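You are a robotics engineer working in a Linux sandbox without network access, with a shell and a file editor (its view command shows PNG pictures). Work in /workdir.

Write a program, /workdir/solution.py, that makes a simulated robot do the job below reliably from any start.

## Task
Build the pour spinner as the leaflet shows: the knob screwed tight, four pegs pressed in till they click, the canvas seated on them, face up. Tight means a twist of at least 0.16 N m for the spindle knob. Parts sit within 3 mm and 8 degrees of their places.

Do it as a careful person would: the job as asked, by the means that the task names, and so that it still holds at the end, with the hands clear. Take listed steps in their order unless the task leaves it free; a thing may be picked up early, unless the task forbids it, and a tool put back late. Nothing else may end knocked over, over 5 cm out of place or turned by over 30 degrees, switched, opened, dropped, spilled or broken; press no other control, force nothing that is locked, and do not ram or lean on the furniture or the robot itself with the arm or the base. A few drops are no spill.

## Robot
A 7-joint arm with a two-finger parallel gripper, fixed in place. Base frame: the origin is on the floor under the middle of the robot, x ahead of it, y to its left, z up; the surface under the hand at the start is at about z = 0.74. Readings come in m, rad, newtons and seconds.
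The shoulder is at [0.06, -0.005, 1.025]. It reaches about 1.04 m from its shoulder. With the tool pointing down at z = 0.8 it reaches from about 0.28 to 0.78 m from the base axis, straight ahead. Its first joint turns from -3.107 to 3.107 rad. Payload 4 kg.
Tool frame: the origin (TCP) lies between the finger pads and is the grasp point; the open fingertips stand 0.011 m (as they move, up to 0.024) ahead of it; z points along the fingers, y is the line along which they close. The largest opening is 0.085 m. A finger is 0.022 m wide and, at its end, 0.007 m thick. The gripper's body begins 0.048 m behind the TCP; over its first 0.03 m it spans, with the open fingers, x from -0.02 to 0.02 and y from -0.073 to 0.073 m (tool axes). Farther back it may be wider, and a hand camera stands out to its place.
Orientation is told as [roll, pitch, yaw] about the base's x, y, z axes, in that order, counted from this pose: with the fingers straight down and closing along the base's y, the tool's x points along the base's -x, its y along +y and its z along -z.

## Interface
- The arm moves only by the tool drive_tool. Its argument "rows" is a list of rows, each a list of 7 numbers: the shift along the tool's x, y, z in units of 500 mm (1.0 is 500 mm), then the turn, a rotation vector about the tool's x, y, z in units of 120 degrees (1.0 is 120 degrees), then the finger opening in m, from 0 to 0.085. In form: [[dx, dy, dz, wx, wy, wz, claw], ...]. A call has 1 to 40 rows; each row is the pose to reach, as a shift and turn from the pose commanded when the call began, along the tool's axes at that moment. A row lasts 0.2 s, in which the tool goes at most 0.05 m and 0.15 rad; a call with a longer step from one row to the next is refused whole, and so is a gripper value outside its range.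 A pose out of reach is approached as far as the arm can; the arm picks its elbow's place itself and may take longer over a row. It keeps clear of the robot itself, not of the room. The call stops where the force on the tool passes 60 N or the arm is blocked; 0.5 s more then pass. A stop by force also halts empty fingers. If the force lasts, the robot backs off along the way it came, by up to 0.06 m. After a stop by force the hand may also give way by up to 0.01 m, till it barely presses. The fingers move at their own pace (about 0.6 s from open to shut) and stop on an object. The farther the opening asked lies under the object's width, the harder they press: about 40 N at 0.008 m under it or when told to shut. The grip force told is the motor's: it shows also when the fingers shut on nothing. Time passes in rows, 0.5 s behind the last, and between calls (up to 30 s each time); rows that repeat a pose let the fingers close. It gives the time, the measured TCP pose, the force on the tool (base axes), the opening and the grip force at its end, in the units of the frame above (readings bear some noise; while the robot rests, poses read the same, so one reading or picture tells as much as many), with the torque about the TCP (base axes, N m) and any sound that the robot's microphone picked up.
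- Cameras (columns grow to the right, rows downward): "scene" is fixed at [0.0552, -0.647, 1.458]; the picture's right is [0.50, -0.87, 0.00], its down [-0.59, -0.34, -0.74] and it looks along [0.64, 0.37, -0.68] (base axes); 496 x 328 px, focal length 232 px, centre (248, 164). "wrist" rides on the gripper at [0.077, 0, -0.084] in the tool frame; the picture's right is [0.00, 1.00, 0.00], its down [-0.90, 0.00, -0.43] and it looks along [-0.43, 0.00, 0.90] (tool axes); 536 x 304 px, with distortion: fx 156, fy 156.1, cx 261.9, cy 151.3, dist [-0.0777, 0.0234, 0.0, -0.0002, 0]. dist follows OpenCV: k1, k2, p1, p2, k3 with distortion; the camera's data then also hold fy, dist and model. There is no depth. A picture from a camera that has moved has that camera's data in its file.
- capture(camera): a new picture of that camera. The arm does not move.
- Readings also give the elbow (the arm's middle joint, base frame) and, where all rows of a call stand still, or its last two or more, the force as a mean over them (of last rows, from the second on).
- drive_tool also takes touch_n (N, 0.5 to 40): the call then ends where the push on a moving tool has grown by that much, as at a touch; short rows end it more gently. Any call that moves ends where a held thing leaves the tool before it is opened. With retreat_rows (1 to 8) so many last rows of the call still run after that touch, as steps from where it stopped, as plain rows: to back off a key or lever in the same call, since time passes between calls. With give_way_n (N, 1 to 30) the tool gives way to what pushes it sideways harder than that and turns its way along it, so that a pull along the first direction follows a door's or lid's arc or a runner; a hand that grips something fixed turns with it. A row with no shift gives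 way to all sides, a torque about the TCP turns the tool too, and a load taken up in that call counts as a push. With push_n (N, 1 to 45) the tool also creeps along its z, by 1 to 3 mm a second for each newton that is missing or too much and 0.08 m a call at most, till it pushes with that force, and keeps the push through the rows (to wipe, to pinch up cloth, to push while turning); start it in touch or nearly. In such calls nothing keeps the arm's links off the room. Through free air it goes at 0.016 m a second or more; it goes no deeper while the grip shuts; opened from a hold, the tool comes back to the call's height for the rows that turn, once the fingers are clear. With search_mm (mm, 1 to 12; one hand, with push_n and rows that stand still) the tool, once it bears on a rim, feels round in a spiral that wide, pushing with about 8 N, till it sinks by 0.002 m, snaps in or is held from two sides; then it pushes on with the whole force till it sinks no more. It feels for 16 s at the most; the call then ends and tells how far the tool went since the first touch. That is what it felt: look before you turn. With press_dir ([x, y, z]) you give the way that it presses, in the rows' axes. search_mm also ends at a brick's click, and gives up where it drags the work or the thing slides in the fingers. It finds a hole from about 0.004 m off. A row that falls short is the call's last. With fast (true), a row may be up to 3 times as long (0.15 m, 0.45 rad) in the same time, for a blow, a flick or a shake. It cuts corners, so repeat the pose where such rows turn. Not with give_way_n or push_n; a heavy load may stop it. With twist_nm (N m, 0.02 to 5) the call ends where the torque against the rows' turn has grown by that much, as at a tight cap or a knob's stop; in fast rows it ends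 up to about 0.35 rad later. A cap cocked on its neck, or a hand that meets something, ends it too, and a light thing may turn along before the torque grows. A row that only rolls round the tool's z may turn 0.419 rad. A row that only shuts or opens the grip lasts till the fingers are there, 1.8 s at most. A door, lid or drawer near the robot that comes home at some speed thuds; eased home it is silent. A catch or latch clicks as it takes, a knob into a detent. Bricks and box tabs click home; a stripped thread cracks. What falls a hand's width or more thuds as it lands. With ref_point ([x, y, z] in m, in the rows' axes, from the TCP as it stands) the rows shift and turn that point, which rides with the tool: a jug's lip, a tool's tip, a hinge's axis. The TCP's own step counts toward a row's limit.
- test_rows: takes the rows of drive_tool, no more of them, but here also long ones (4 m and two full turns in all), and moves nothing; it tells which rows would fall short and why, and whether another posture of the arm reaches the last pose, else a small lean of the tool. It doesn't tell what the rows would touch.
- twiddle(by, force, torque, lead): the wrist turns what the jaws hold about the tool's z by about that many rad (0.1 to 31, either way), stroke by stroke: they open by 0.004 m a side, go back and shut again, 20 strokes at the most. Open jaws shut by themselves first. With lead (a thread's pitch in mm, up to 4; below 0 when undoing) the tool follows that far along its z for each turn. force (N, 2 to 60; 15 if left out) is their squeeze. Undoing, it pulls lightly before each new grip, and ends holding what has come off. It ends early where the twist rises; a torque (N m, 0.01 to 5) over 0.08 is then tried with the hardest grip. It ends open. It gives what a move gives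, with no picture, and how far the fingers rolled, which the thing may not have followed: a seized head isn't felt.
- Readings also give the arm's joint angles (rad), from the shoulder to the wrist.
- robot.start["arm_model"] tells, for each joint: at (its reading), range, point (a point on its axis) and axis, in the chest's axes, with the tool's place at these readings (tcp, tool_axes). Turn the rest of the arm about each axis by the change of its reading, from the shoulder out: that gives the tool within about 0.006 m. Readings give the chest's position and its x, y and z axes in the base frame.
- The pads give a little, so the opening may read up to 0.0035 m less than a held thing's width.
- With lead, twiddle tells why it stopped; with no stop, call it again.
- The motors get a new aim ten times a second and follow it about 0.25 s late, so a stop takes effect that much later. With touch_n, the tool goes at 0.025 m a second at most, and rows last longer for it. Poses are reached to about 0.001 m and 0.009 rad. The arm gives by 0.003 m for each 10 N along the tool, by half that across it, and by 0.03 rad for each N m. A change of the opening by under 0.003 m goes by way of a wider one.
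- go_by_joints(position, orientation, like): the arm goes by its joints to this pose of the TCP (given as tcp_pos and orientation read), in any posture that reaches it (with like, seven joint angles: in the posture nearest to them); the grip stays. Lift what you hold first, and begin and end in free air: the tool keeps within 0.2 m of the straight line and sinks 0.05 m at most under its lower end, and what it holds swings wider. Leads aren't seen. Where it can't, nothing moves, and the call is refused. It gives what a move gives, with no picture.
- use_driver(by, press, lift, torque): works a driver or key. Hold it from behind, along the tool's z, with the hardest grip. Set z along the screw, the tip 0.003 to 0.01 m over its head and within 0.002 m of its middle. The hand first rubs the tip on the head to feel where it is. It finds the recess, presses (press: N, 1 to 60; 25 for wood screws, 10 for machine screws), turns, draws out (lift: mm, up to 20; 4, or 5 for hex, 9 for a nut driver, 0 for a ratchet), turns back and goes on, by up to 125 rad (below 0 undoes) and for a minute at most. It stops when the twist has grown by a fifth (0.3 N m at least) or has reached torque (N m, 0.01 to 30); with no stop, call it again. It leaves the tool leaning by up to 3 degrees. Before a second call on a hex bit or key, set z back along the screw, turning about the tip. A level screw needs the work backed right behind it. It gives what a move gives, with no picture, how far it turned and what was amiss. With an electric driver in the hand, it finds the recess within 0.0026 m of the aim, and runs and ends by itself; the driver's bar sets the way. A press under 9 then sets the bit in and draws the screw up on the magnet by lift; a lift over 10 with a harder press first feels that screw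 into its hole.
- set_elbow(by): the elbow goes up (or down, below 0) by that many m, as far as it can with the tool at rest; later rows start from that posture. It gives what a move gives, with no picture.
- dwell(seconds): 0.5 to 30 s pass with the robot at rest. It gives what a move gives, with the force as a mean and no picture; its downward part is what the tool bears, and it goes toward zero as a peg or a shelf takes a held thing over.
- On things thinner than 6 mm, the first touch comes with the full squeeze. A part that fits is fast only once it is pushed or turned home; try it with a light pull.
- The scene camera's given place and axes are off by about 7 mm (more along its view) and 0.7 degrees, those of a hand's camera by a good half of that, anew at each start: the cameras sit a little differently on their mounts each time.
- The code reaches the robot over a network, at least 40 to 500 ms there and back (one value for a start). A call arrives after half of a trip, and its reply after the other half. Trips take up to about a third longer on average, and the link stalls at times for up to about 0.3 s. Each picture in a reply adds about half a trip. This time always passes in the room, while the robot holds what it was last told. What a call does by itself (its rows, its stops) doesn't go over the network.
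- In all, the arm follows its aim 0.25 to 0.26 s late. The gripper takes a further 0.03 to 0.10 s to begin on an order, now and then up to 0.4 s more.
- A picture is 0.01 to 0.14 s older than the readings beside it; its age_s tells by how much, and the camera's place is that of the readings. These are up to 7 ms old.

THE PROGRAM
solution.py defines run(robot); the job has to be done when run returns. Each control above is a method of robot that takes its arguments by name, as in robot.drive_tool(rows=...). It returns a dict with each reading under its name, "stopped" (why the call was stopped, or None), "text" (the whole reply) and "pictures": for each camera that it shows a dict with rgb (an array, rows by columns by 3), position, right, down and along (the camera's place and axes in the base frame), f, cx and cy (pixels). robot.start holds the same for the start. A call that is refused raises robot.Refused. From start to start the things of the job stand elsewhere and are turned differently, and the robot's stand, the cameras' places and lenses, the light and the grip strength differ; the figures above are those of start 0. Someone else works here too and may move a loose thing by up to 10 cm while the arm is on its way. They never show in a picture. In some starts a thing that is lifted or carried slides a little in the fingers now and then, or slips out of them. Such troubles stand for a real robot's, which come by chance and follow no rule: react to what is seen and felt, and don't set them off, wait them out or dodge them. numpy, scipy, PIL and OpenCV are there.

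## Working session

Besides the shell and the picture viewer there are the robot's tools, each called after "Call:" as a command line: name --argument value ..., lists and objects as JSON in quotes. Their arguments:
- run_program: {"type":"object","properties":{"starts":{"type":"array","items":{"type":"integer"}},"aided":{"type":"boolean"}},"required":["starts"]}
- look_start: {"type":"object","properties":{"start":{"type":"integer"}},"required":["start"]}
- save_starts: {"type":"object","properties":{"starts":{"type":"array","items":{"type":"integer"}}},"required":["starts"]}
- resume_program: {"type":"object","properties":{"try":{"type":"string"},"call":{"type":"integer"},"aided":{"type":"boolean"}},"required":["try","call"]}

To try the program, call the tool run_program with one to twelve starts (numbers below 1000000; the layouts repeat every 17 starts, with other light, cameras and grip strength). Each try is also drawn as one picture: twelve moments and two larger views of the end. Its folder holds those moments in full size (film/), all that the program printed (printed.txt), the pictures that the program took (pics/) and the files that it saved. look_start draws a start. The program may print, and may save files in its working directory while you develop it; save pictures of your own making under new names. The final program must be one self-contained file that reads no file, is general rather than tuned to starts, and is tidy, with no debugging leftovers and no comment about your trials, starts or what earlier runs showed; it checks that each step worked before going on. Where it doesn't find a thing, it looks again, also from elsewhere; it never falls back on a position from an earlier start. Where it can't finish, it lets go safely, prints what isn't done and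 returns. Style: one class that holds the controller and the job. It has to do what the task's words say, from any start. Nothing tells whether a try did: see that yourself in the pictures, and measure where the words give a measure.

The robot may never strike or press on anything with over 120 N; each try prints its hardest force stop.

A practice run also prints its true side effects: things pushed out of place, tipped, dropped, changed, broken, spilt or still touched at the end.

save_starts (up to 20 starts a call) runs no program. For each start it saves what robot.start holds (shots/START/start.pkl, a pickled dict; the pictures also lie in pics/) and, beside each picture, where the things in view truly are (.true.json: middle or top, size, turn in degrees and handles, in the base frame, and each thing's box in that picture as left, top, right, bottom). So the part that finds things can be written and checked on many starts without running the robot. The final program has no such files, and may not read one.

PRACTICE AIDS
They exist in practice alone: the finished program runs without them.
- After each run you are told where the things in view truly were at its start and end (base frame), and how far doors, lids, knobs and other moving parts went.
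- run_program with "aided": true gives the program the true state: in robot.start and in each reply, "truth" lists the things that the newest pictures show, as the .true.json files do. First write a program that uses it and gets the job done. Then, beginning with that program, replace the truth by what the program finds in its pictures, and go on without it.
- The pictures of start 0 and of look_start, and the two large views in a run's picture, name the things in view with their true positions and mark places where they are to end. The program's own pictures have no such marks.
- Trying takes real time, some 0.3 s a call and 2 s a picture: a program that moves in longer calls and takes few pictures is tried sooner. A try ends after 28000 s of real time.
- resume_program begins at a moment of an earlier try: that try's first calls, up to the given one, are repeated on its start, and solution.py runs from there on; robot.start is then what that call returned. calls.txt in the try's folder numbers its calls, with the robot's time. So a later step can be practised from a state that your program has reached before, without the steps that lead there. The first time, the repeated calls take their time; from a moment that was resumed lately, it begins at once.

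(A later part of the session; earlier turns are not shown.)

```bash
cd /workdir; for s in 112 114 116; do echo "=== $s"; dev/S $s 105 | sed -n '/DROP peg 4/,$p' | grep -v -e spindle -e 'in hand' -e 'rotor True' -e '== search' -e '== press' -e 'feel True' -e 'touch True z' -e 'make_room' | sed -e 's/peg . //' -e 's/direct //; s/confirm/cf/; s/tilt 83.7.8.//' | awk '{printf "%s |", $0} /grasp|PRINT|cf False/{print ""}' | cut -c1-420 | head -70; done
```

```text
=== 112
DROP [-0.0482 -0.0465 0.0847] |PRINT the slipped out of the fingers; trying again |
 spot [(([ 0.574, -0.117, 0.752]), (0.84), 0.0)]  | spot [(([ 0.574, -0.117, 0.752]), (0.81), 0.0)]  | grip True cost 0.00 lean 0 open 0.025 | cf True sup 0.73/135 true [0.574, -0.117, 0.777] err [0.1 0.4 1.5]  | grasp True w 0.0098  |
 spot [(([ 0.531, -0.096, 0.752]), (0.8), 0.0)]  | spot [(([ 0.531, -0.097, 0.752]), (0.8), 0.0)] [4s] | grip True cost 0.28 lean 8 open 0.025 | cf True sup 0.69/104 true [0.532, -0.096, 0.778] err [ 0. -0.6 0.5] tilt 0.0/2  | grasp True w 0.0095  |
 spot [(([ 0.728, -0.038, 0.759]), (0.59), 1.5)] [3s] | spot [(([ 0.728, -0.039, 0.759]), (0.64), 1.5)] [3s] | grip False cost 2.71 lean 10 open 0.063 | cf True sup 0.75/160 true [0.706, -0.022, 0.76] err [ 0.6 -0.7 1. ]   | touch True  | grasp False w 0.0633  |
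 grip False cost 2.71 lean 10 open 0.063 | cf True sup 0.76/189 true [0.706, -0.022, 0.76] err [ 0.6 -0.7 1. ]   | touch True  | grasp False w 0.0633  |
 grip False cost 2.71 lean 10 open 0.063 |== turn_rotor #280 | spot [(([ 0.653, -0.158, 0.759]), (0.52), 1.5)]  | spot [(([ 0.565, -0.18 , 0.752]), (0.54), 0.0)] [3s] | grip True cost 0.01 lean 0 open 0.025 | cf False sup 0.18/129 true [0.607, -0.14, 0.828] err [-41.6 -39.5 -49.5] tilt 0.0/3  |
 spot [(([ 0.727, -0.039, 0.759]), (0.57), 1.5)]  | spot [(([ 0.727, -0.039, 0.759]), (0.57), 1.5)] [3s] | grip False cost 1.69 lean 0 open 0.024 | cf True sup 0.66/155 true [0.706, -0.022, 0.76] err [0.1 0.5 1. ]   | touch True  | grasp False w 0.0236  |
 grip True cost 1.27 lean 20 open 0.024 | cf True sup 0.67/181 true [0.706, -0.022, 0.76] err [1.3 0.1 1. ]   | touch True  | grasp False w 0.0236  |
 grip False cost 1.68 lean 0 open 0.024 |== drag #316 | touch True  | spot [(([0.594, 0.007, 0.752]), (0.56), 0.0)] [3s] | spot [(([ 0.654, -0.158, 0.759]), (0.54), 1.5)] [3s] | grip False cost 2.18 lean 0 open 0.071 | cf True sup 0.33/138 true [0.657, -0.18, 0.771] err [ -6.8 -6.1 -10. ] tilt 83.7/46  | grasp False w 0.0717  |
 grip False cost 2.18 lean 0 open 0.071 | cf False sup 0.26/149 true [0.672, -0.169, 0.76] err [-21.8 -17.1 1. ]   |
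 spot [(([ 0.647, -0.18 , 0.759]), (0.6), 1.5)]  | spot [(([ 0.713, -0.019, 0.759]), (0.64), 1.5)] [3s] | grip False cost 0.86 lean 10 open 0.032 | cf True sup 0.57/154 true [0.689, -0.005, 0.76] err [-0.2 -0.4 1. ]   | touch True  | grasp False w 0.0322  |
 grip False cost 0.86 lean 10 open 0.032 |== drag #354 | touch True  | spot [(([0.589, 0.005, 0.752]), (0.55), 0.0)]  | spot [(([ 0.645, -0.183, 0.759]), (0.54), 1.5)] [3s] | grip False cost 1.69 lean 0 open 0.024 | cf True sup 0.78/184 true [0.672, -0.169, 0.76] err [ 0.2 -0.1 1. ]   | touch True  | grasp False w 0.0245  |
PRINT the could not be taken up; trying again |
 spot [(([ 0.694, -0.009, 0.759]), (0.68), 1.5)]  | spot [(([ 0.694, -0.009, 0.759]), (0.67), 1.5)] [3s] | grip False cost 1.54 lean 10 open 0.032 | cf True sup 0.69/155 true [0.671, 0.005, 0.76] err [0.1 0.1 1. ]   | grasp True w 0.0156  |
== put_down #388 | grip True cost 0.51 lean 40 open 0.032 | cf True sup 0.62/174 true [0.56, 0.16, 0.75] err [-0. -0.1 0. ]   | grasp True w 0.0158  |
== put_down #403 | grip True cost 0.00 lean 0 open 0.025 | cf True sup 0.69/134 true [0.41, -0.17, 0.767] err [-0.5 0.3 0.5]  | grasp True w 0.0095  |
 grip False cost 1.34 lean 10 open 0.024 | cf True sup 0.66/190 true [0.672, -0.169, 0.76] err [ 0.4 -0. 1. ]   | touch True  | grasp False w 0.0243  |
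 grip False cost 1.34 lean 10 open 0.024 | cf True sup 0.61/189 true [0.672, -0.169, 0.76] err [ 0.2 -0. 1. ]   | touch True  | grasp False w 0.0243  |
 grip False cost 1.34 lean 10 open 0.024 |== drag #442 | touch True  | spot [(([ 0.642, -0.152, 0.759]), (0.6), 1.5)]  | spot [(([ 0.642, -0.153, 0.759]), (0.58), 1.5)] [4s] | grip False cost 0.86 lean 10 open 0.032 | cf True sup 0.65/189 true [0.667, -0.142, 0.76] err [ 0.4 -0.2 1. ]   | grasp True w 0.0154  |
== put_down #463 | grip True cost 0.06 lean 40 open 0.032 | cf True sup 0.81/158 true [0.501, 0.13, 0.75] err [ 1.6 -0.4 0. ]   | grasp True w 0.0153  |
== put_down #479 | grip True cost 0.00 lean 0 open 0.025 | cf True sup 0.49/135 true [0.563, 0.161, 0.767] err [-0.5 -0.9 0.5]  | grasp True w 0.0101  |
 rotor False sup 0.77/378 yaw 82.0 blue arm true [0.621, -0.07, 0.802] err [-0.5 -0.5 -0. ] tilt 0.6/0 ya |== lay_canvas canvas #509 | grip canvas True cost 2.79 lean 82 open 0.045 | cf True sup 0.92/274 canvas true [0.564, -0.44, 0.788] err [-0.2 0.7 0. ] yawerr 0.5  | grasp True w 0.0111  |
 seated True off [-1.1 -1.3 0.8] canvas true [0.621, -0.071, 0.854] err [-0.5 -0.3 -0.2] tilt 0.4/0 yawer |== nudge_canvas #538 |== by_joints #538 | seated True off [-0.3 -0.7 0.9] canvas true [0.621, -0.071, 0.854] err [ 0.2 0. -0.1] tilt 0.3/0 yawerr  |PRINT The pour spinner is built. |
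END ['bearing', 'hub', 'blue arm', 'orange arm', 'collar', 'knob', 'peg 1', 'peg 2', 'peg 4', 'peg 3', 'c |
=== 114
DROP [-0.0935 -0.014 0.084 ] |PRINT the slipped out of the fingers; trying again |
 spot [(([ 0.716, -0.25 , 0.759]), (0.68), 1.5)]  | spot [(([ 0.716, -0.25 , 0.759]), (0.67), 1.5)]  | grip False cost 3.45 lean 10 open 0.071 | cf True sup 0.80/133 true [0.707, -0.224, 0.76] err [ 0. -0.5 1. ]   | grasp False w 0.0707  |
 grip False cost 1.72 lean 24 open 0.024 | cf False sup 0.15/119 true [0.69, -0.216, 0.76] err [17. -8.5 1. ]   |
 spot [(([ 0.717, -0.216, 0.759]), (0.69), 1.5)]  | spot [(([ 0.717, -0.216, 0.759]), (0.66), 1.5)]  | grip False cost 2.82 lean 20 open 0.063 | cf True sup 0.44/157 true [0.69, -0.216, 0.76] err [ 0.4 -1. 1. ]   | touch True  | grasp False w 0.0633  |
 grip False cost 3.78 lean 20 open 0.071 | rotor False sup 0.30/813 yaw 89.7 blue arm true [0.668, -0.327, 0.802] err [2.3 3.4 0.3] tilt 0.7/0 yawe |== turn_rotor #369 | spot [(([ 0.717, -0.215, 0.759]), (0.66), 1.5)]  | spot [(([ 0.717, -0.216, 0.759]), (0.64), 1.5)] [3s] | grip False cost 1.85 lean 20 open 0.037 | cf True sup 0.73/129 true [0.69, -0.216, 0.76] err [-0. -0.2 1. ]   | grasp True w 0.0187  |
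== put_down #390 |PRINT the slipped out of the fingers; trying again |
 spot [(([ 0.611, -0.319, 0.759]), (0.64), 1.5)]  | spot [(([ 0.611, -0.319, 0.759]), (0.63), 1.5)] [4s] | grip True cost 0.11 lean 40 open 0.032 | cf True sup 0.77/124 true [0.584, -0.325, 0.76] err [-0.4 -0.3 1. ]   | touch True  | grasp False w 0.0319  |
 grip True cost 0.11 lean 40 open 0.032 | cf True sup 0.77/123 true [0.584, -0.326, 0.76] err [-0.2 0.2 1. ]   | touch True  | grasp False w 0.0319  |
 grip True cost 0.11 lean 40 open 0.032 |== turn_rotor #413 | spot [(([ 0.611, -0.319, 0.759]), (0.65), 1.5)]  | spot [(([ 0.611, -0.32 , 0.759]), (0.65), 1.5)]  | grip True cost 0.11 lean 40 open 0.032 | cf True sup 0.72/138 true [0.584, -0.326, 0.76] err [0. 0.7 1. ]   | touch True  | grasp False w 0.0319  |
 grip True cost 0.11 lean 40 open 0.032 | cf True sup 0.71/139 true [0.584, -0.326, 0.76] err [0.4 0.6 1. ]   | touch True  | grasp False w 0.0319  |
 grip True cost 0.11 lean 40 open 0.032 |== drag #445 | touch True  | spot [(([ 0.61 , -0.31 , 0.759]), (0.69), 1.5)]  | spot [(([ 0.61 , -0.31 , 0.759]), (0.68), 1.5)]  | grip True cost 0.09 lean 40 open 0.032 | cf True sup 0.68/135 true [0.582, -0.31, 0.76] err [-0.3 0.6 1. ]   | grasp True w 0.0156  |
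== put_down #466 | grip True cost 0.00 lean 0 open 0.025 | cf True sup 0.69/123 true [0.458, -0.428, 0.767] err [0.5 0.1 0.5]  | grasp True w 0.01  |
 spot [(([ 0.757, -0.241, 0.759]), (0.74), 1.5)]  | spot [(([ 0.757, -0.242, 0.759]), (0.73), 1.5)]  | grip False cost 4.80 lean 51 open 0.037 | cf True sup 0.67/111 true [0.759, -0.268, 0.76] err [-0.1 -0.3 1. ]   | grasp False w 0.0368  |
 grip NONE  |== turn_rotor #506 | spot [(([ 0.755, -0.241, 0.759]), (0.62), 1.5)]  | spot [(([ 0.754, -0.241, 0.759]), (0.6), 1.5)]  | grip False cost 2.08 lean 10 open 0.032 | cf True sup 0.65/157 true [0.763, -0.266, 0.76] err [ 0.4 -0.7 1. ]   | grasp True w 0.0204  |
== put_down #528 |PRINT the slipped out of the fingers; trying again |
 spot [(([ 0.491, -0.397, 0.748]), (0.69), 1.5)]  | spot [(([ 0.684, -0.247, 0.759]), (0.69), 1.5)]  | grip NONE  |== drag #535 | touch True  | spot [(([ 0.671, -0.248, 0.759]), (0.63), 1.5)]  | spot [(([ 0.671, -0.248, 0.759]), (0.65), 1.5)]  | grip True cost 1.29 lean 20 open 0.032 | cf True sup 0.76/165 true [0.669, -0.275, 0.76] err [ 0.5 -0.2 1. ]   | grasp True w 0.0155  |
== put_down #558 | grip True cost 0.00 lean 0 open 0.025 | cf False sup 0.11/122 true [0.406, -0.441, 0.75] err [-16.8 9.9 17.5] tilt 0.0/83  |
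 spot [(([ 0.519, -0.333, 0.759]), (0.62), 1.5)]  | spot [(([ 0.522, -0.33 , 0.759]), (0.56), 1.5)]  | grip True cost 0.09 lean 40 open 0.032 | cf True sup 0.72/83 true [0.5, -0.352, 0.76] err [0.6 0.1 1. ]   | grasp True w 0.0153  |
== put_down #581 | grip True cost 0.00 lean 0 open 0.025 | cf False sup 0.07/123 true [0.411, -0.445, 0.75] err [-20.1 13.3 17.5] tilt 0.0/83  |
 spot [(([ 0.495, -0.395, 0.759]), (0.56), 1.5)]  | spot [(([ 0.388, -0.43 , 0.748]), (0.53), 1.5)]  | grip True cost 0.52 lean 20 open 0.032 | cf True sup 0.56/167 true [0.411, -0.445, 0.75] err [0.3 0. 0. ]   | grasp True w 0.0157  |
== put_down #600 | grip True cost 0.00 lean 0 open 0.025 | cf True sup 0.62/123 true [0.39, -0.431, 0.767] err [-0.1 -0.5 0.5]  | grasp True w 0.0101  |
 spot [(([ 0.493, -0.398, 0.759]), (0.54), 1.5)]  | spot [(([ 0.495, -0.396, 0.759]), (0.57), 1.5)]  | grip False cost 2.17 lean 10 open 0.037 | cf True sup 0.67/172 true [0.518, -0.41, 0.76] err [ 0.3 -0.1 1. ]   | grasp True w 0.02  |
== put_down #638 |PRINT the slipped out of the fingers; trying again |
 spot [(([ 0.546, -0.441, 0.752]), (0.43), 0.0)]  | spot [(([ 0.53 , -0.238, 0.759]), (0.37), 1.5)]  | grip False cost 1.90 lean 42 open 0.037 | cf False sup 0.14/105 true [0.505, -0.338, 0.76] err [ 7.2 79.3 1. ]   |
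 spot [(([ 0.449, -0.391, 0.748]), (0.51), 1.5)]  | spot [(([ 0.449, -0.391, 0.748]), (0.49), 1.5)]  | grip True cost 1.27 lean 20 open 0.024 | cf True sup 0.62/165 true [0.442, -0.363, 0.75] err [ 1.3 -1.5 0. ]   | grasp True w 0.0155  |
== put_down #661 | grip True cost 0.00 lean 0 open 0.025 | cf True sup 0.59/124 true [0.389, -0.431, 0.767] err [0.5 0.7 0.5]  | grasp True w 0.0095  |
PRINT the slipped out of the fingers; trying again |
 spot [(([ 0.487, -0.359, 0.759]), (0.69), 1.5)]  | spot [(([ 0.487, -0.359, 0.759]), (0.68), 1.5)]  | grip False cost 1.32 lean 0 open 0.032 | cf True sup 0.46/28 true [0.505, -0.338, 0.76] err [-0.3 1.7 1. ]   | touch True  | grasp False w 0.032  |
 grip False cost 1.32 lean 0 open 0.032 | cf True sup 0.57/26 true [0.505, -0.338, 0.76] err [0.1 0.7 1. ]   | grasp True w 0.0148  |
== put_down #699 | grip True cost 0.06 lean 40 open 0.032 | cf True sup 0.81/141 true [0.478, -0.134, 0.75] err [ 1.8 -2. 0. ]   | grasp True w 0.0156  |
== put_down #713 | grip True cost 0.00 lean 0 open 0.025 | cf True sup 0.68/123 true [0.388, -0.43, 0.767] err [ 0.5 -0.5 0.5]  | grasp True w 0.0097  |
== by_joints #739 | spot [(([ 0.685, -0.234, 0.759]), (0.75), 1.5)]  | spot [(([ 0.685, -0.234, 0.759]), (0.71), 1.5)]  | grip False cost 3.16 lean 42 open 0.032 | cf True sup 0.71/63 true [0.693, -0.26, 0.76] err [ 0.5 -0.7 1. ]   |PRINT the slipped out of the fingers; trying again |
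 spot [(([ 0.617, -0.273, 0.752]), (0.51), 0.0)]  | spot [(([ 0.492, -0.283, 0.752]), (0.53), 0.0)]  | grip True cost 0.21 lean 8 open 0.025 | cf False sup 0.22/116 true [0.538, -0.267, 0.829] err [-45.6 -15.5 -50.5] tilt 0.0/4  |
 spot [(([ 0.538, -0.391, 0.752]), (0.48), 0.0)]  | spot [(([ 0.539, -0.391, 0.752]), (0.48), 0.0)]  | grip True cost 0.76 lean 24 open 0.025 | cf False sup 0.11/93 true [0.537, -0.37, 0.828] err [ 1.6 -21.3 -49.5] tilt 0.0/3  |
 spot [(([ 0.654, -0.232, 0.752]), (0.53), 0.0)] [3s] | spot [(([ 0.654, -0.232, 0.752]), (0.52), 0.0)]  | grip True cost 0.32 lean 8 open 0.025 | cf False sup 0.18/115 true [0.641, -0.266, 0.76] err [13.3 33.8 18.5] tilt 0.0/83  |
 spot [(([ 0.498, -0.402, 0.752]), (0.48), 0.0)]  | spot [(([ 0.5 , -0.281, 0.752]), (0.51), 0.0)]  | grip True cost 0.24 lean 8 open 0.025 | cf False sup 0.30/116 true [0.538, -0.267, 0.829] err [-37.8 -13.8 -50.5] tilt 0.0/4  |
 spot [(([ 0.535, -0.391, 0.752]), (0.5), 0.0)]  | spot [(([ 0.536, -0.392, 0.752]), (0.46), 0.0)]  | grip True cost 0.55 lean 16 open 0.025 | cf False sup 0.23/102 true [0.537, -0.37, 0.828] err [ -0.6 -22.2 -49.5] tilt 0.0/3  |
 spot [(([ 0.655, -0.232, 0.752]), (0.53), 0.0)]  | spot [(([ 0.655, -0.232, 0.752]), (0.5), 0.0)]  | grip True cost 0.32 lean 8 open 0.025 | cf False sup 0.21/118 true [0.641, -0.266, 0.76] err [13.9 34.4 18.5] tilt 0.0/83  |
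 spot [(([ 0.619, -0.273, 0.752]), (0.53), 0.0)]  | spot [(([ 0.499, -0.28 , 0.752]), (0.52), 0.0)]  | grip True cost 0.22 lean 8 open 0.025 | cf False sup 0.24/118 true [0.538, -0.267, 0.829] err [-38.9 -13. -50.5] tilt 0.0/4  |
 spot [(([ 0.536, -0.392, 0.752]), (0.5), 0.0)]  | spot [(([ 0.536, -0.393, 0.752]), (0.46), 0.0)]  | grip True cost 0.31 lean 8 open 0.025 | cf False sup 0.16/110 true [0.537, -0.37, 0.828] err [ -0.8 -22.5 -49.5] tilt 0.0/3  |
 spot [(([ 0.655, -0.232, 0.752]), (0.55), 0.0)]  | spot [(([ 0.655, -0.232, 0.752]), (0.52), 0.0)]  | grip True cost 0.32 lean 8 open 0.025 | cf False sup 0.22/116 true [0.641, -0.266, 0.76] err [14. 34.1 18.5] tilt 0.0/83  |
 spot [(([ 0.616, -0.273, 0.752]), (0.48), 0.0)]  | spot [(([ 0.499, -0.279, 0.752]), (0.48), 0.0)]  | grip True cost 0.24 lean 8 open 0.025 | cf False sup 0.27/116 true [0.538, -0.267, 0.829] err [-38.9 -11.6 -50.5] tilt 0.0/4  |
 spot [(([ 0.538, -0.393, 0.752]), (0.51), 0.0)]  | spot [(([ 0.538, -0.393, 0.752]), (0.47), 0.0)]  | grip True cost 0.76 lean 24 open 0.025 | cf False sup 0.10/93 true [0.537, -0.37, 0.828] err [ 1. -22.6 -49.5] tilt 0.0/3  |
 spot [(([ 0.655, -0.232, 0.752]), (0.53), 0.0)]  | spot [(([ 0.655, -0.232, 0.752]), (0.51), 0.0)]  | grip True cost 0.32 lean 8 open 0.025 | cf False sup 0.20/116 true [0.641, -0.266, 0.76] err [13.6 34.1 18.5] tilt 0.0/83  |
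 spot [(([ 0.499, -0.401, 0.752]), (0.48), 0.0)]  | spot [(([ 0.5 , -0.28 , 0.752]), (0.5), 0.0)]  |PRINT Stopped: the could not be taken up |
PRINT Not fitted: peg 3, canvas |
END ['bearing', 'hub', 'blue arm', 'orange arm', 'collar', 'knob', 'peg 2', 'peg 4', 'peg 1'] cpu 477.192 |
=== 116
DROP [-0.1021 0.0215 0.0845] |PRINT the slipped out of the fingers; trying again |
 spot [(([ 0.521, -0.299, 0.752]), (0.74), 0.0)]  | spot [(([ 0.521, -0.299, 0.752]), (0.78), 0.0)]  | grip True cost 0.00 lean 0 open 0.025 | cf True sup 0.69/126 true [0.52, -0.299, 0.777] err [ 0.3 -0. 1.5]  | grasp True w 0.0097  |
 spot [(([ 0.606, -0.245, 0.759]), (0.59), 1.5)]  | spot [(([ 0.606, -0.246, 0.759]), (0.58), 1.5)]  | grip True cost 0.06 lean 40 open 0.032 | cf True sup 0.76/166 true [0.578, -0.244, 0.76] err [ 0.1 -0.5 1. ]   | touch True  | grasp False w 0.0318  |
 grip True cost 0.06 lean 40 open 0.032 | cf True sup 0.66/165 true [0.578, -0.244, 0.76] err [-0.1 -0.5 1. ]   | touch True  | grasp True w 0.0155  |
== put_down #284 | grip True cost 0.00 lean 0 open 0.025 | cf True sup 0.64/128 true [0.412, -0.21, 0.767] err [-0. -0.2 0.5]  | grasp True w 0.0094  |
 spot [(([ 0.524, -0.328, 0.752]), (0.44), 0.0)]  | spot [(([ 0.66 , -0.465, 0.748]), (0.37), 1.5)]  | grip False cost 2.30 lean 30 open 0.071 | cf False sup 0.11/168 true [0.598, -0.289, 0.76] err [ 89. -170.2 -10. ]   |
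 spot [(([ 0.525, -0.283, 0.752]), (0.52), 0.0)]  | spot [(([ 0.521, -0.286, 0.752]), (0.4), 0.0)]  | grip True cost 0.21 lean 8 open 0.025 | cf False sup 0.29/123 true [0.55, -0.32, 0.828] err [-28.7 34.5 -49.5] tilt 0.0/4  |
 spot [(([ 0.626, -0.288, 0.759]), (0.58), 1.5)]  | spot [(([ 0.626, -0.288, 0.759]), (0.55), 1.5)]  | grip NONE  |== drag #326 | touch True  | spot [(([ 0.524, -0.325, 0.752]), (0.51), 0.0)]  | spot [(([ 0.589, -0.465, 0.748]), (0.36), 1.5)] [3s] | grip False cost 2.24 lean 10 open 0.071 | cf False sup 0.20/176 true [0.55, -0.32, 0.828] err [ 66.4 -145.3 -78. ] tilt 83.7/4  |
 spot [(([ 0.51 , -0.274, 0.759]), (0.43), 1.5)]  | spot [(([ 0.54 , -0.294, 0.752]), (0.47), 0.0)] [4s] | grip True cost 0.03 lean 0 open 0.025 | cf False sup 0.24/43 true [0.55, -0.32, 0.828] err [ -9.7 25.8 -49.5] tilt 0.0/4  |
 spot [(([ 0.627, -0.275, 0.759]), (0.53), 1.5)]  | spot [(([ 0.627, -0.273, 0.759]), (0.5), 1.5)] [3s] | grip False cost 2.85 lean 50 open 0.071 | cf True sup 0.65/135 true [0.599, -0.272, 0.76] err [0.4 0.6 1. ]   | touch True  | grasp False w 0.0715  |
 grip False cost 2.84 lean 50 open 0.071 | cf True sup 0.63/107 true [0.599, -0.272, 0.76] err [0.2 0.7 1. ]   | touch True  | grasp False w 0.0715  |
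 grip False cost 2.84 lean 50 open 0.071 |== turn_rotor #365 | spot [(([ 0.527, -0.301, 0.752]), (0.55), 0.0)]  | spot [(([ 0.624, -0.273, 0.759]), (0.41), 1.5)] [3s] | grip NONE  |== drag #379 | touch True  | spot [(([ 0.631, -0.237, 0.752]), (0.48), 0.0)]  | spot [(([ 0.627, -0.261, 0.759]), (0.43), 1.5)] [3s] | grip False cost 3.48 lean 42 open 0.043 | cf True sup 0.79/157 true [0.599, -0.262, 0.76] err [ 0.6 -0.4
 grip False cost 3.15 lean 33 open 0.037 | cf True sup 0.74/156 true [0.599, -0.262, 0.76] err [ 0.6 -0.2 1. ]   | touch True  | grasp False w 0.0368  |
 grip False cost 3.15 lean 33 open 0.037 |== drag #410 | touch True  | spot [(([ 0.51 , -0.323, 0.752]), (0.49), 0.0)]  | spot [(([ 0.621, -0.252, 0.759]), (0.47), 1.5)]  |PRINT the could not be taken up; trying again |
 spot [(([ 0.645, -0.252, 0.759]), (0.52), 1.5)]  | spot [(([ 0.645, -0.252, 0.759]), (0.5), 1.5)]  | grip False cost 3.65 lean 50 open 0.071 | cf True sup 0.67/154 true [0.622, -0.236, 0.76] err [ 0.1 -0.1 1. ]   | grasp False w 0.0712  |
 grip False cost 3.33 lean 40 open 0.071 | cf False sup 0.47/173 true [0.624, -0.241, 0.76] err [-1.9 4.9 1. ]   |
 spot [(([ 0.505, -0.325, 0.752]), (0.43), 0.0)]  | spot [(([ 0.503, -0.327, 0.752]), (0.38), 0.0)] [3s] | grip True cost 0.01 lean 0 open 0.025 | cf False sup 0.16/126 true [0.546, -0.309, 0.831] err [-42.6 -18.4 -52.5] tilt 0.0/8  |
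 spot [(([ 0.659, -0.225, 0.752]), (0.45), 0.0)]  | spot [(([ 0.659, -0.225, 0.752]), (0.45), 0.0)]  | grip True cost 0.08 lean 0 open 0.025 | cf False sup 0.24/128 true [0.624, -0.241, 0.76] err [35. 15.8 18.5] tilt 0.0/83  |
 spot [(([ 0.613, -0.253, 0.752]), (0.46), 0.0)]  | spot [(([ 0.608, -0.416, 0.812]), (0.37), 1.5)] [3s] | grip False cost 0.69 lean 42 open 0.032 | cf False sup 0.17/163 true [0.546, -0.309, 0.831] err [ 35.8 -100.4 -17. ]  |
 spot [(([ 0.517, -0.273, 0.752]), (0.5), 0.0)]  | spot [(([ 0.787, -0.307, 0.748]), (0.37), 1.5)] [3s] | grip NONE  |== drag #463 | spot [(([ 0.608, -0.238, 0.752]), (0.52), 0.0)]  | spot [(([ 0.608, -0.238, 0.752]), (0.52), 0.0)]  | grip True cost 0.21 lean 8 open 0.025 | cf False sup 0.20/117 true [0.624, -0.241, 0.76] err [-16. 2.9 18.5] tilt 0.0/83  |
 spot [(([ 0.516, -0.326, 0.752]), (0.51), 0.0)]  | spot [(([ 0.514, -0.332, 0.752]), (0.38), 0.0)]  | grip True cost 0.05 lean 0 open 0.025 | cf False sup 0.20/129 true [0.546, -0.309, 0.831] err [-31.8 -23.1 -52.5] tilt 0.0/8  |
 spot [(([ 0.615, -0.275, 0.812]), (0.46), 1.5)]  | spot [(([ 0.607, -0.436, 0.817]), (0.45), 1.5)]  | grip False cost 1.95 lean 20 open 0.032 | cf False sup 0.19/165 true [0.546, -0.309, 0.831] err [ 88.1 -122.1 -12. ]  |
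 spot [(([ 0.526, -0.277, 0.752]), (0.46), 0.0)]  | spot [(([ 0.525, -0.278, 0.752]), (0.41), 0.0)] [3s] | grip True cost 0.00 lean 0 open 0.025 | cf False sup 0.23/120 true [0.546, -0.309, 0.831] err [-21.5 31.3 -52.5] tilt 0.0/8  |
 spot [(([ 0.535, -0.314, 0.752]), (0.49), 0.0)]  | spot [(([ 0.621, -0.421, 0.812]), (0.41), 1.5)]  | grip False cost 0.68 lean 42 open 0.032 | cf False sup 0.15/163 true [0.546, -0.309, 0.831] err [ 47.8 -113.5 -17. ]  |
 spot [(([ 0.521, -0.282, 0.752]), (0.5), 0.0)]  | spot [(([ 0.735, -0.338, 0.817]), (0.36), 1.5)]  | grip False cost 2.21 lean 20 open 0.071 | cf False sup 0.32/154 true [0.634, -0.249, 0.828] err [ 98.5 -116.5 -9. ] tilt 83.7/2  |
 spot [(([ 0.611, -0.227, 0.752]), (0.56), 0.0)]  | spot [(([ 0.608, -0.23 , 0.752]), (0.45), 0.0)]  |PRINT the could not be taken up; trying again |
 grip True cost 0.00 lean 0 open 0.025 | cf False sup 0.16/107 true [0.624, -0.241, 0.76] err [-16. 10.8 18.5] tilt 0.0/83  |
 spot [(([ 0.517, -0.33 , 0.752]), (0.51), 0.0)]  | spot [(([ 0.515, -0.335, 0.752]), (0.42), 0.0)]  | grip True cost 0.05 lean 0 open 0.025 | cf False sup 0.28/129 true [0.546, -0.309, 0.831] err [-31.3 -25.7 -52.5] tilt 0.0/8  |
 spot [(([ 0.656, -0.223, 0.752]), (0.47), 0.0)]  | spot [(([ 0.656, -0.223, 0.752]), (0.47), 0.0)]  | grip True cost 0.12 lean 0 open 0.025 | cf False sup 0.20/131 true [0.624, -0.241, 0.76] err [31.9 18.1 18.5] tilt 0.0/83  |
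 spot [(([ 0.499, -0.329, 0.752]), (0.51), 0.0)]  | spot [(([ 0.5 , -0.337, 0.752]), (0.4), 0.0)]  | grip True cost 0.00 lean 0 open 0.025 | cf False sup 0.18/128 true [0.546, -0.309, 0.831] err [-46.1 -27.8 -52.5] tilt 0.0/8  |
 spot [(([ 0.66 , -0.223, 0.752]), (0.45), 0.0)]  | spot [(([ 0.621, -0.466, 0.748]), (0.45), 1.5)]  | grip False cost 2.75 lean 10 open 0.071 | cf False sup 0.27/171 true [0.546, -0.309, 0.831] err [ 102.4 -155.2 -81. ]  |
 spot [(([ 0.522, -0.267, 0.752]), (0.52), 0.0)]  | spot [(([ 0.521, -0.268, 0.752]), (0.4), 0.0)] [3s] | grip True cost 0.00 lean 0 open 0.025 | cf False sup 0.14/129 true [0.546, -0.309, 0.831] err [-25.4 40.7 -52.5] tilt 0.0/8  |
 spot [(([ 0.536, -0.318, 0.752]), (0.49), 0.0)]  | spot [(([ 0.661, -0.237, 0.752]), (0.43), 0.0)]  | grip True cost 0.05 lean 0 open 0.025 | cf False sup 0.18/123 true [0.624, -0.241, 0.76] err [37.3 3.7 18.5] tilt 0.0/83  |
 spot [(([ 0.62 , -0.25 , 0.752]), (0.46), 0.0)]  | spot [(([ 0.536, -0.232, 0.759]), (0.4), 1.5)] [3s] | grip False cost 2.64 lean 0 open 0.037 | cf False sup 0.25/145 true [0.593, -0.248, 0.76] err [-65.9 -9.9 1. ]   |
 spot [(([ 0.654, -0.248, 0.752]), (0.44), 0.0)]  | spot [(([ 0.572, -0.405, 0.817]), (0.4), 1.5)]  | grip False cost 2.21 lean 17 open 0.032 | cf False sup 0.15/165 true [0.546, -0.309, 0.831] err [ 52.9 -96.2 -12. ]  |
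 spot [(([ 0.644, -0.202, 0.752]), (0.51), 0.0)]  | spot [(([ 0.525, -0.278, 0.752]), (0.42), 0.0)]  | grip True cost 0.00 lean 0 open 0.025 | cf False sup 0.24/113 true [0.546, -0.309, 0.831] err [-21.4 30.6 -52.5] tilt 0.0/8  |
 spot [(([ 0.659, -0.232, 0.752]), (0.43), 0.0)]  | spot [(([ 0.659, -0.232, 0.752]), (0.43), 0.0)]  | grip True cost 0.25 lean 8 open 0.025 | cf False sup 0.28/137 true [0.624, -0.241, 0.76] err [34.9 9.5 18.5] tilt 0.0/83  |
 spot [(([ 0.499, -0.332, 0.752]), (0.46), 0.0)]  | spot [(([ 0.499, -0.334, 0.752]), (0.39), 0.0)]  | grip True cost 0.00 lean 0 open 0.025 | cf False sup 0.16/128 true [0.546, -0.309, 0.831] err [-46.9 -24.6 -52.5] tilt 0.0/8  |
 spot [(([ 0.66 , -0.223, 0.752]), (0.45), 0.0)]  | spot [(([ 0.66 , -0.223, 0.752]), (0.45), 0.0)]  |PRINT the could not be taken up; trying again |
 grip True cost 0.52 lean 50 open 0.032 | cf True sup 0.74/171 true [0.593, -0.248, 0.76] err [0.1 0.2 1. ]   | touch True  | grasp False w 0.0324  |
 grip True cost 0.54 lean 50 open 0.032 | cf True sup 0.73/169 true [0.593, -0.248, 0.76] err [0.1 0.1 1. ]   | touch True  | grasp False w 0.0324  |
 grip True cost 0.55 lean 50 open 0.032 |== turn_rotor #597 | spot [(([ 0.62 , -0.253, 0.759]), (0.55), 1.5)]  | spot [(([ 0.62 , -0.253, 0.759]), (0.58), 1.5)]  | grip True cost 1.03 lean 50 open 0.024 | cf True sup 0.75/170 true [0.593, -0.248, 0.76] err [0.1 0.2 1. ]   | touch True  | grasp False w 0.0242  |
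 grip True cost 1.03 lean 50 open 0.024 | cf True sup 0.75/168 true [0.593, -0.249, 0.76] err [-0.3 0.1 1. ]   | touch True  | grasp False w 0.0239  |
 grip False cost 0.57 lean 42 open 0.032 |== drag #625 | touch True  | spot [(([ 0.598, -0.269, 0.759]), (0.58), 1.5)]  | spot [(([ 0.598, -0.271, 0.759]), (0.57), 1.5)]  | grip NONE  |== turn_rotor #641 | spot [(([ 0.598, -0.271, 0.759]), (0.62), 1.5)]  | spot [(([ 0.598, -0.27 , 0.759]), (0.59), 1.5)]  | grip False cost 1.35 lean 17 open 0.032 | cf True sup 0.71/141 true [0.57, -0.273, 0.76] err [ 0.6 -0.5 1. ]   |
== put_down #663 | grip True cost 0.35 lean 40 open 0.032 | cf True sup 0.40/165 true [0.414, -0.417, 0.75] err [-1.2 -0.7 0. ]   | grasp True w 0.0155  |
== put_down #677 | grip True cost 0.00 lean 0 open 0.025 | cf True sup 0.51/128 true [0.412, -0.21, 0.767] err [0.2 0. 0.5]  | grasp True w 0.0094  |
 grip True cost 0.47 lean 8 open 0.025 | cf False sup 0.29/122 true [0.625, -0.242, 0.76] err [34.9 19. 18.5] tilt 0.0/83  |
 spot [(([ 0.589, -0.433, 0.752]), (0.46), 0.0)]  | spot [(([ 0.589, -0.433, 0.752]), (0.46), 0.0)]  | grip True cost 0.30 lean 8 open 0.025 | cf False sup 0.21/113 true [0.611, -0.391, 0.827] err [-21.7 -41.7 -48.5]  |
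 spot [(([ 0.476, -0.296, 0.759]), (0.44), 1.5)]  | spot [(([ 0.514, -0.312, 0.748]), (0.37), 1.5)] [3s] | grip False cost 4.18 lean 14 open 0.043 | cf False sup 0.18/93 true [0.504, -0.314, 0.773] err [-14.7 13.2 -23. ] tilt 83.7/140  |
 spot [(([ 0.526, -0.318, 0.759]), (0.38), 1.5)]  | spot [(([ 0.655, -0.426, 0.817]), (0.43), 1.5)]  | grip False cost 1.14 lean 24 open 0.032 | cf False sup 0.09/133 true [0.611, -0.391, 0.827] err [ 16.5 -35.4 -8. ] tilt 83.7/0  |
 spot [(([ 0.475, -0.299, 0.759]), (0.46), 1.5)]  | spot [(([ 0.475, -0.299, 0.759]), (0.44), 1.5)]  | grip False cost 3.87 lean 40 open 0.071 | cf False sup 0.25/127 true [0.504, -0.314, 0.773] err [ -4.2 4.5 -12. ] tilt 83.7/140  |
 spot [(([ 0.661, -0.231, 0.752]), (0.45), 0.0)]  | spot [(([ 0.661, -0.231, 0.752]), (0.45), 0.0)]  | grip True cost 0.71 lean 8 open 0.025 | cf False sup 0.24/123 true [0.625, -0.242, 0.76] err [36.3 10.5 18.5] tilt 0.0/83  |
 spot [(([ 0.59 , -0.431, 0.752]), (0.5), 0.0)]  | spot [(([ 0.59 , -0.431, 0.752]), (0.5), 0.0)]  | grip True cost 0.35 lean 8 open 0.025 | cf False sup 0.25/122 true [0.611, -0.391, 0.827] err [-21.4 -39.8 -48.5]  |
 spot [(([ 0.514, -0.309, 0.748]), (0.41), 1.5)]  | spot [(([ 0.739, -0.33 , 0.759]), (0.39), 1.5)] [3s] | grip False cost 1.45 lean 40 open 0.037 | cf False sup 0.21/118 true [0.625, -0.242, 0.76] err [109.7 -60.9 1. ]   |
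 spot [(([ 0.607, -0.228, 0.752]), (0.6), 0.0)]  | spot [(([ 0.604, -0.232, 0.752]), (0.44), 0.0)]  | grip True cost 0.21 lean 8 open 0.025 | cf False sup 0.21/123 true [0.625, -0.242, 0.76] err [-20.9 10.2 18.5] tilt 0.0/83  |
 spot [(([ 0.598, -0.434, 0.752]), (0.42), 0.0)]  | spot [(([ 0.603, -0.435, 0.752]), (0.41), 0.0)]  | grip True cost 0.27 lean 8 open 0.025 | cf False sup 0.25/115 true [0.611, -0.391, 0.827] err [ -7.7 -44.4 -48.5]  |
 spot [(([ 0.477, -0.295, 0.759]), (0.44), 1.5)]  | spot [(([ 0.524, -0.252, 0.759]), (0.38), 1.5)] [3s] | grip False cost 1.90 lean 20 open 0.037 | cf False sup 0.22/175 true [0.625, -0.242, 0.76] err [-78. 5.7 1. ]   |
 spot [(([ 0.653, -0.24 , 0.752]), (0.44), 0.0)]  | spot [(([ 0.604, -0.411, 0.817]), (0.42), 1.5)]  | grip True cost 0.90 lean 50 open 0.032 | cf False sup 0.15/169 true [0.611, -0.391, 0.827] err [-34. -18.2 -8. ] tilt 83.7/0  |
 spot [(([ 0.631, -0.201, 0.752]), (0.48), 0.0)] [3s] | spot [(([ 0.553, -0.282, 0.812]), (0.41), 1.5)]  |PRINT the could not be taken up; trying again |
 grip True cost 0.26 lean 30 open 0.032 | cf False sup 0.21/170 true [0.631, -0.248, 0.828] err [-56.1 -17.6 -14. ] tilt 83.7/1  |
 spot [(([ 0.644, -0.23 , 0.752]), (0.44), 0.0)]  | spot [(([ 0.64 , -0.462, 0.748]), (0.43), 1.5)]  | grip False cost 3.84 lean 30 open 0.071 | cf False sup 0.12/172 true [0.611, -0.391, 0.827] err [ 56. -71.4 -77. ] tilt 83.7/0  |
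 spot [(([ 0.476, -0.295, 0.759]), (0.44), 1.5)]  | spot [(([ 0.475, -0.297, 0.759]), (0.44), 1.5)] [3s] | grip False cost 3.87 lean 40 open 0.071 | cf False sup 0.25/126 true [0.504, -0.314, 0.773] err [ -3.9 5.4 -12. ] tilt 83.7/140  |
 spot [(([ 0.661, -0.231, 0.752]), (0.41), 0.0)]  | spot [(([ 0.611, -0.424, 0.817]), (0.44), 1.5)]  | grip True cost 0.65 lean 40 open 0.024 | cf False sup 0.29/154 true [0.611, -0.391, 0.827] err [-27.5 -32.4 -8. ] tilt 83.7/0  |
 spot [(([ 0.479, -0.298, 0.759]), (0.41), 1.5)]  | spot [(([ 0.548, -0.276, 0.812]), (0.41), 1.5)]  | grip True cost 0.26 lean 30 open 0.032 | cf False sup 0.21/169 true [0.631, -0.248, 0.828] err [-60.4 -12.8 -14. ] tilt 83.7/1  |
 spot [(([ 0.646, -0.232, 0.752]), (0.42), 0.0)]  | spot [(([ 0.619, -0.423, 0.752]), (0.49), 0.0)]  | grip True cost 0.24 lean 8 open 0.025 | cf False sup 0.26/123 true [0.611, -0.391, 0.827] err [ 7.7 -32.5 -48.5]  |
 spot [(([ 0.633, -0.206, 0.752]), (0.44), 0.0)]  | spot [(([ 0.548, -0.278, 0.812]), (0.4), 1.5)] [4s] | grip True cost 0.26 lean 30 open 0.032 | cf False sup 0.21/174 true [0.631, -0.248, 0.828] err [-60.3 -14.4 -14. ] tilt 83.7/1  |
 spot [(([ 0.648, -0.232, 0.752]), (0.48), 0.0)]  | spot [(([ 0.618, -0.431, 0.752]), (0.45), 0.0)]  | grip True cost 0.24 lean 8 open 0.025 | cf False sup 0.30/121 true [0.611, -0.391, 0.827] err [ 6.7 -40. -48.5]  |
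 spot [(([ 0.529, -0.314, 0.759]), (0.38), 1.5)]  | spot [(([ 0.548, -0.281, 0.812]), (0.4), 1.5)]  | grip True cost 0.26 lean 30 open 0.032 | cf False sup 0.19/170 true [0.631, -0.248, 0.828] err [-60.8 -16.4 -14. ] tilt 83.7/1  |
 spot [(([ 0.646, -0.23 , 0.752]), (0.44), 0.0)]  | spot [(([ 0.619, -0.422, 0.752]), (0.47), 0.0)]  | grip True cost 0.24 lean 8 open 0.025 | cf False sup 0.29/123 true [0.611, -0.391, 0.827] err [ 7.8 -30.7 -48.5]  |
 spot [(([ 0.475, -0.298, 0.759]), (0.45), 1.5)]  | spot [(([ 0.788, -0.309, 0.748]), (0.37), 1.5)]  | grip NONE  |== drag #838 | spot [(([ 0.603, -0.238, 0.752]), (0.49), 0.0)]  | spot [(([ 0.603, -0.238, 0.752]), (0.49), 0.0)]  | grip True cost 0.21 lean 8 open 0.025 | cf False sup 0.17/122 true [0.625, -0.242, 0.76] err [-22. 4.3 18.5] tilt 0.0/83  |
```

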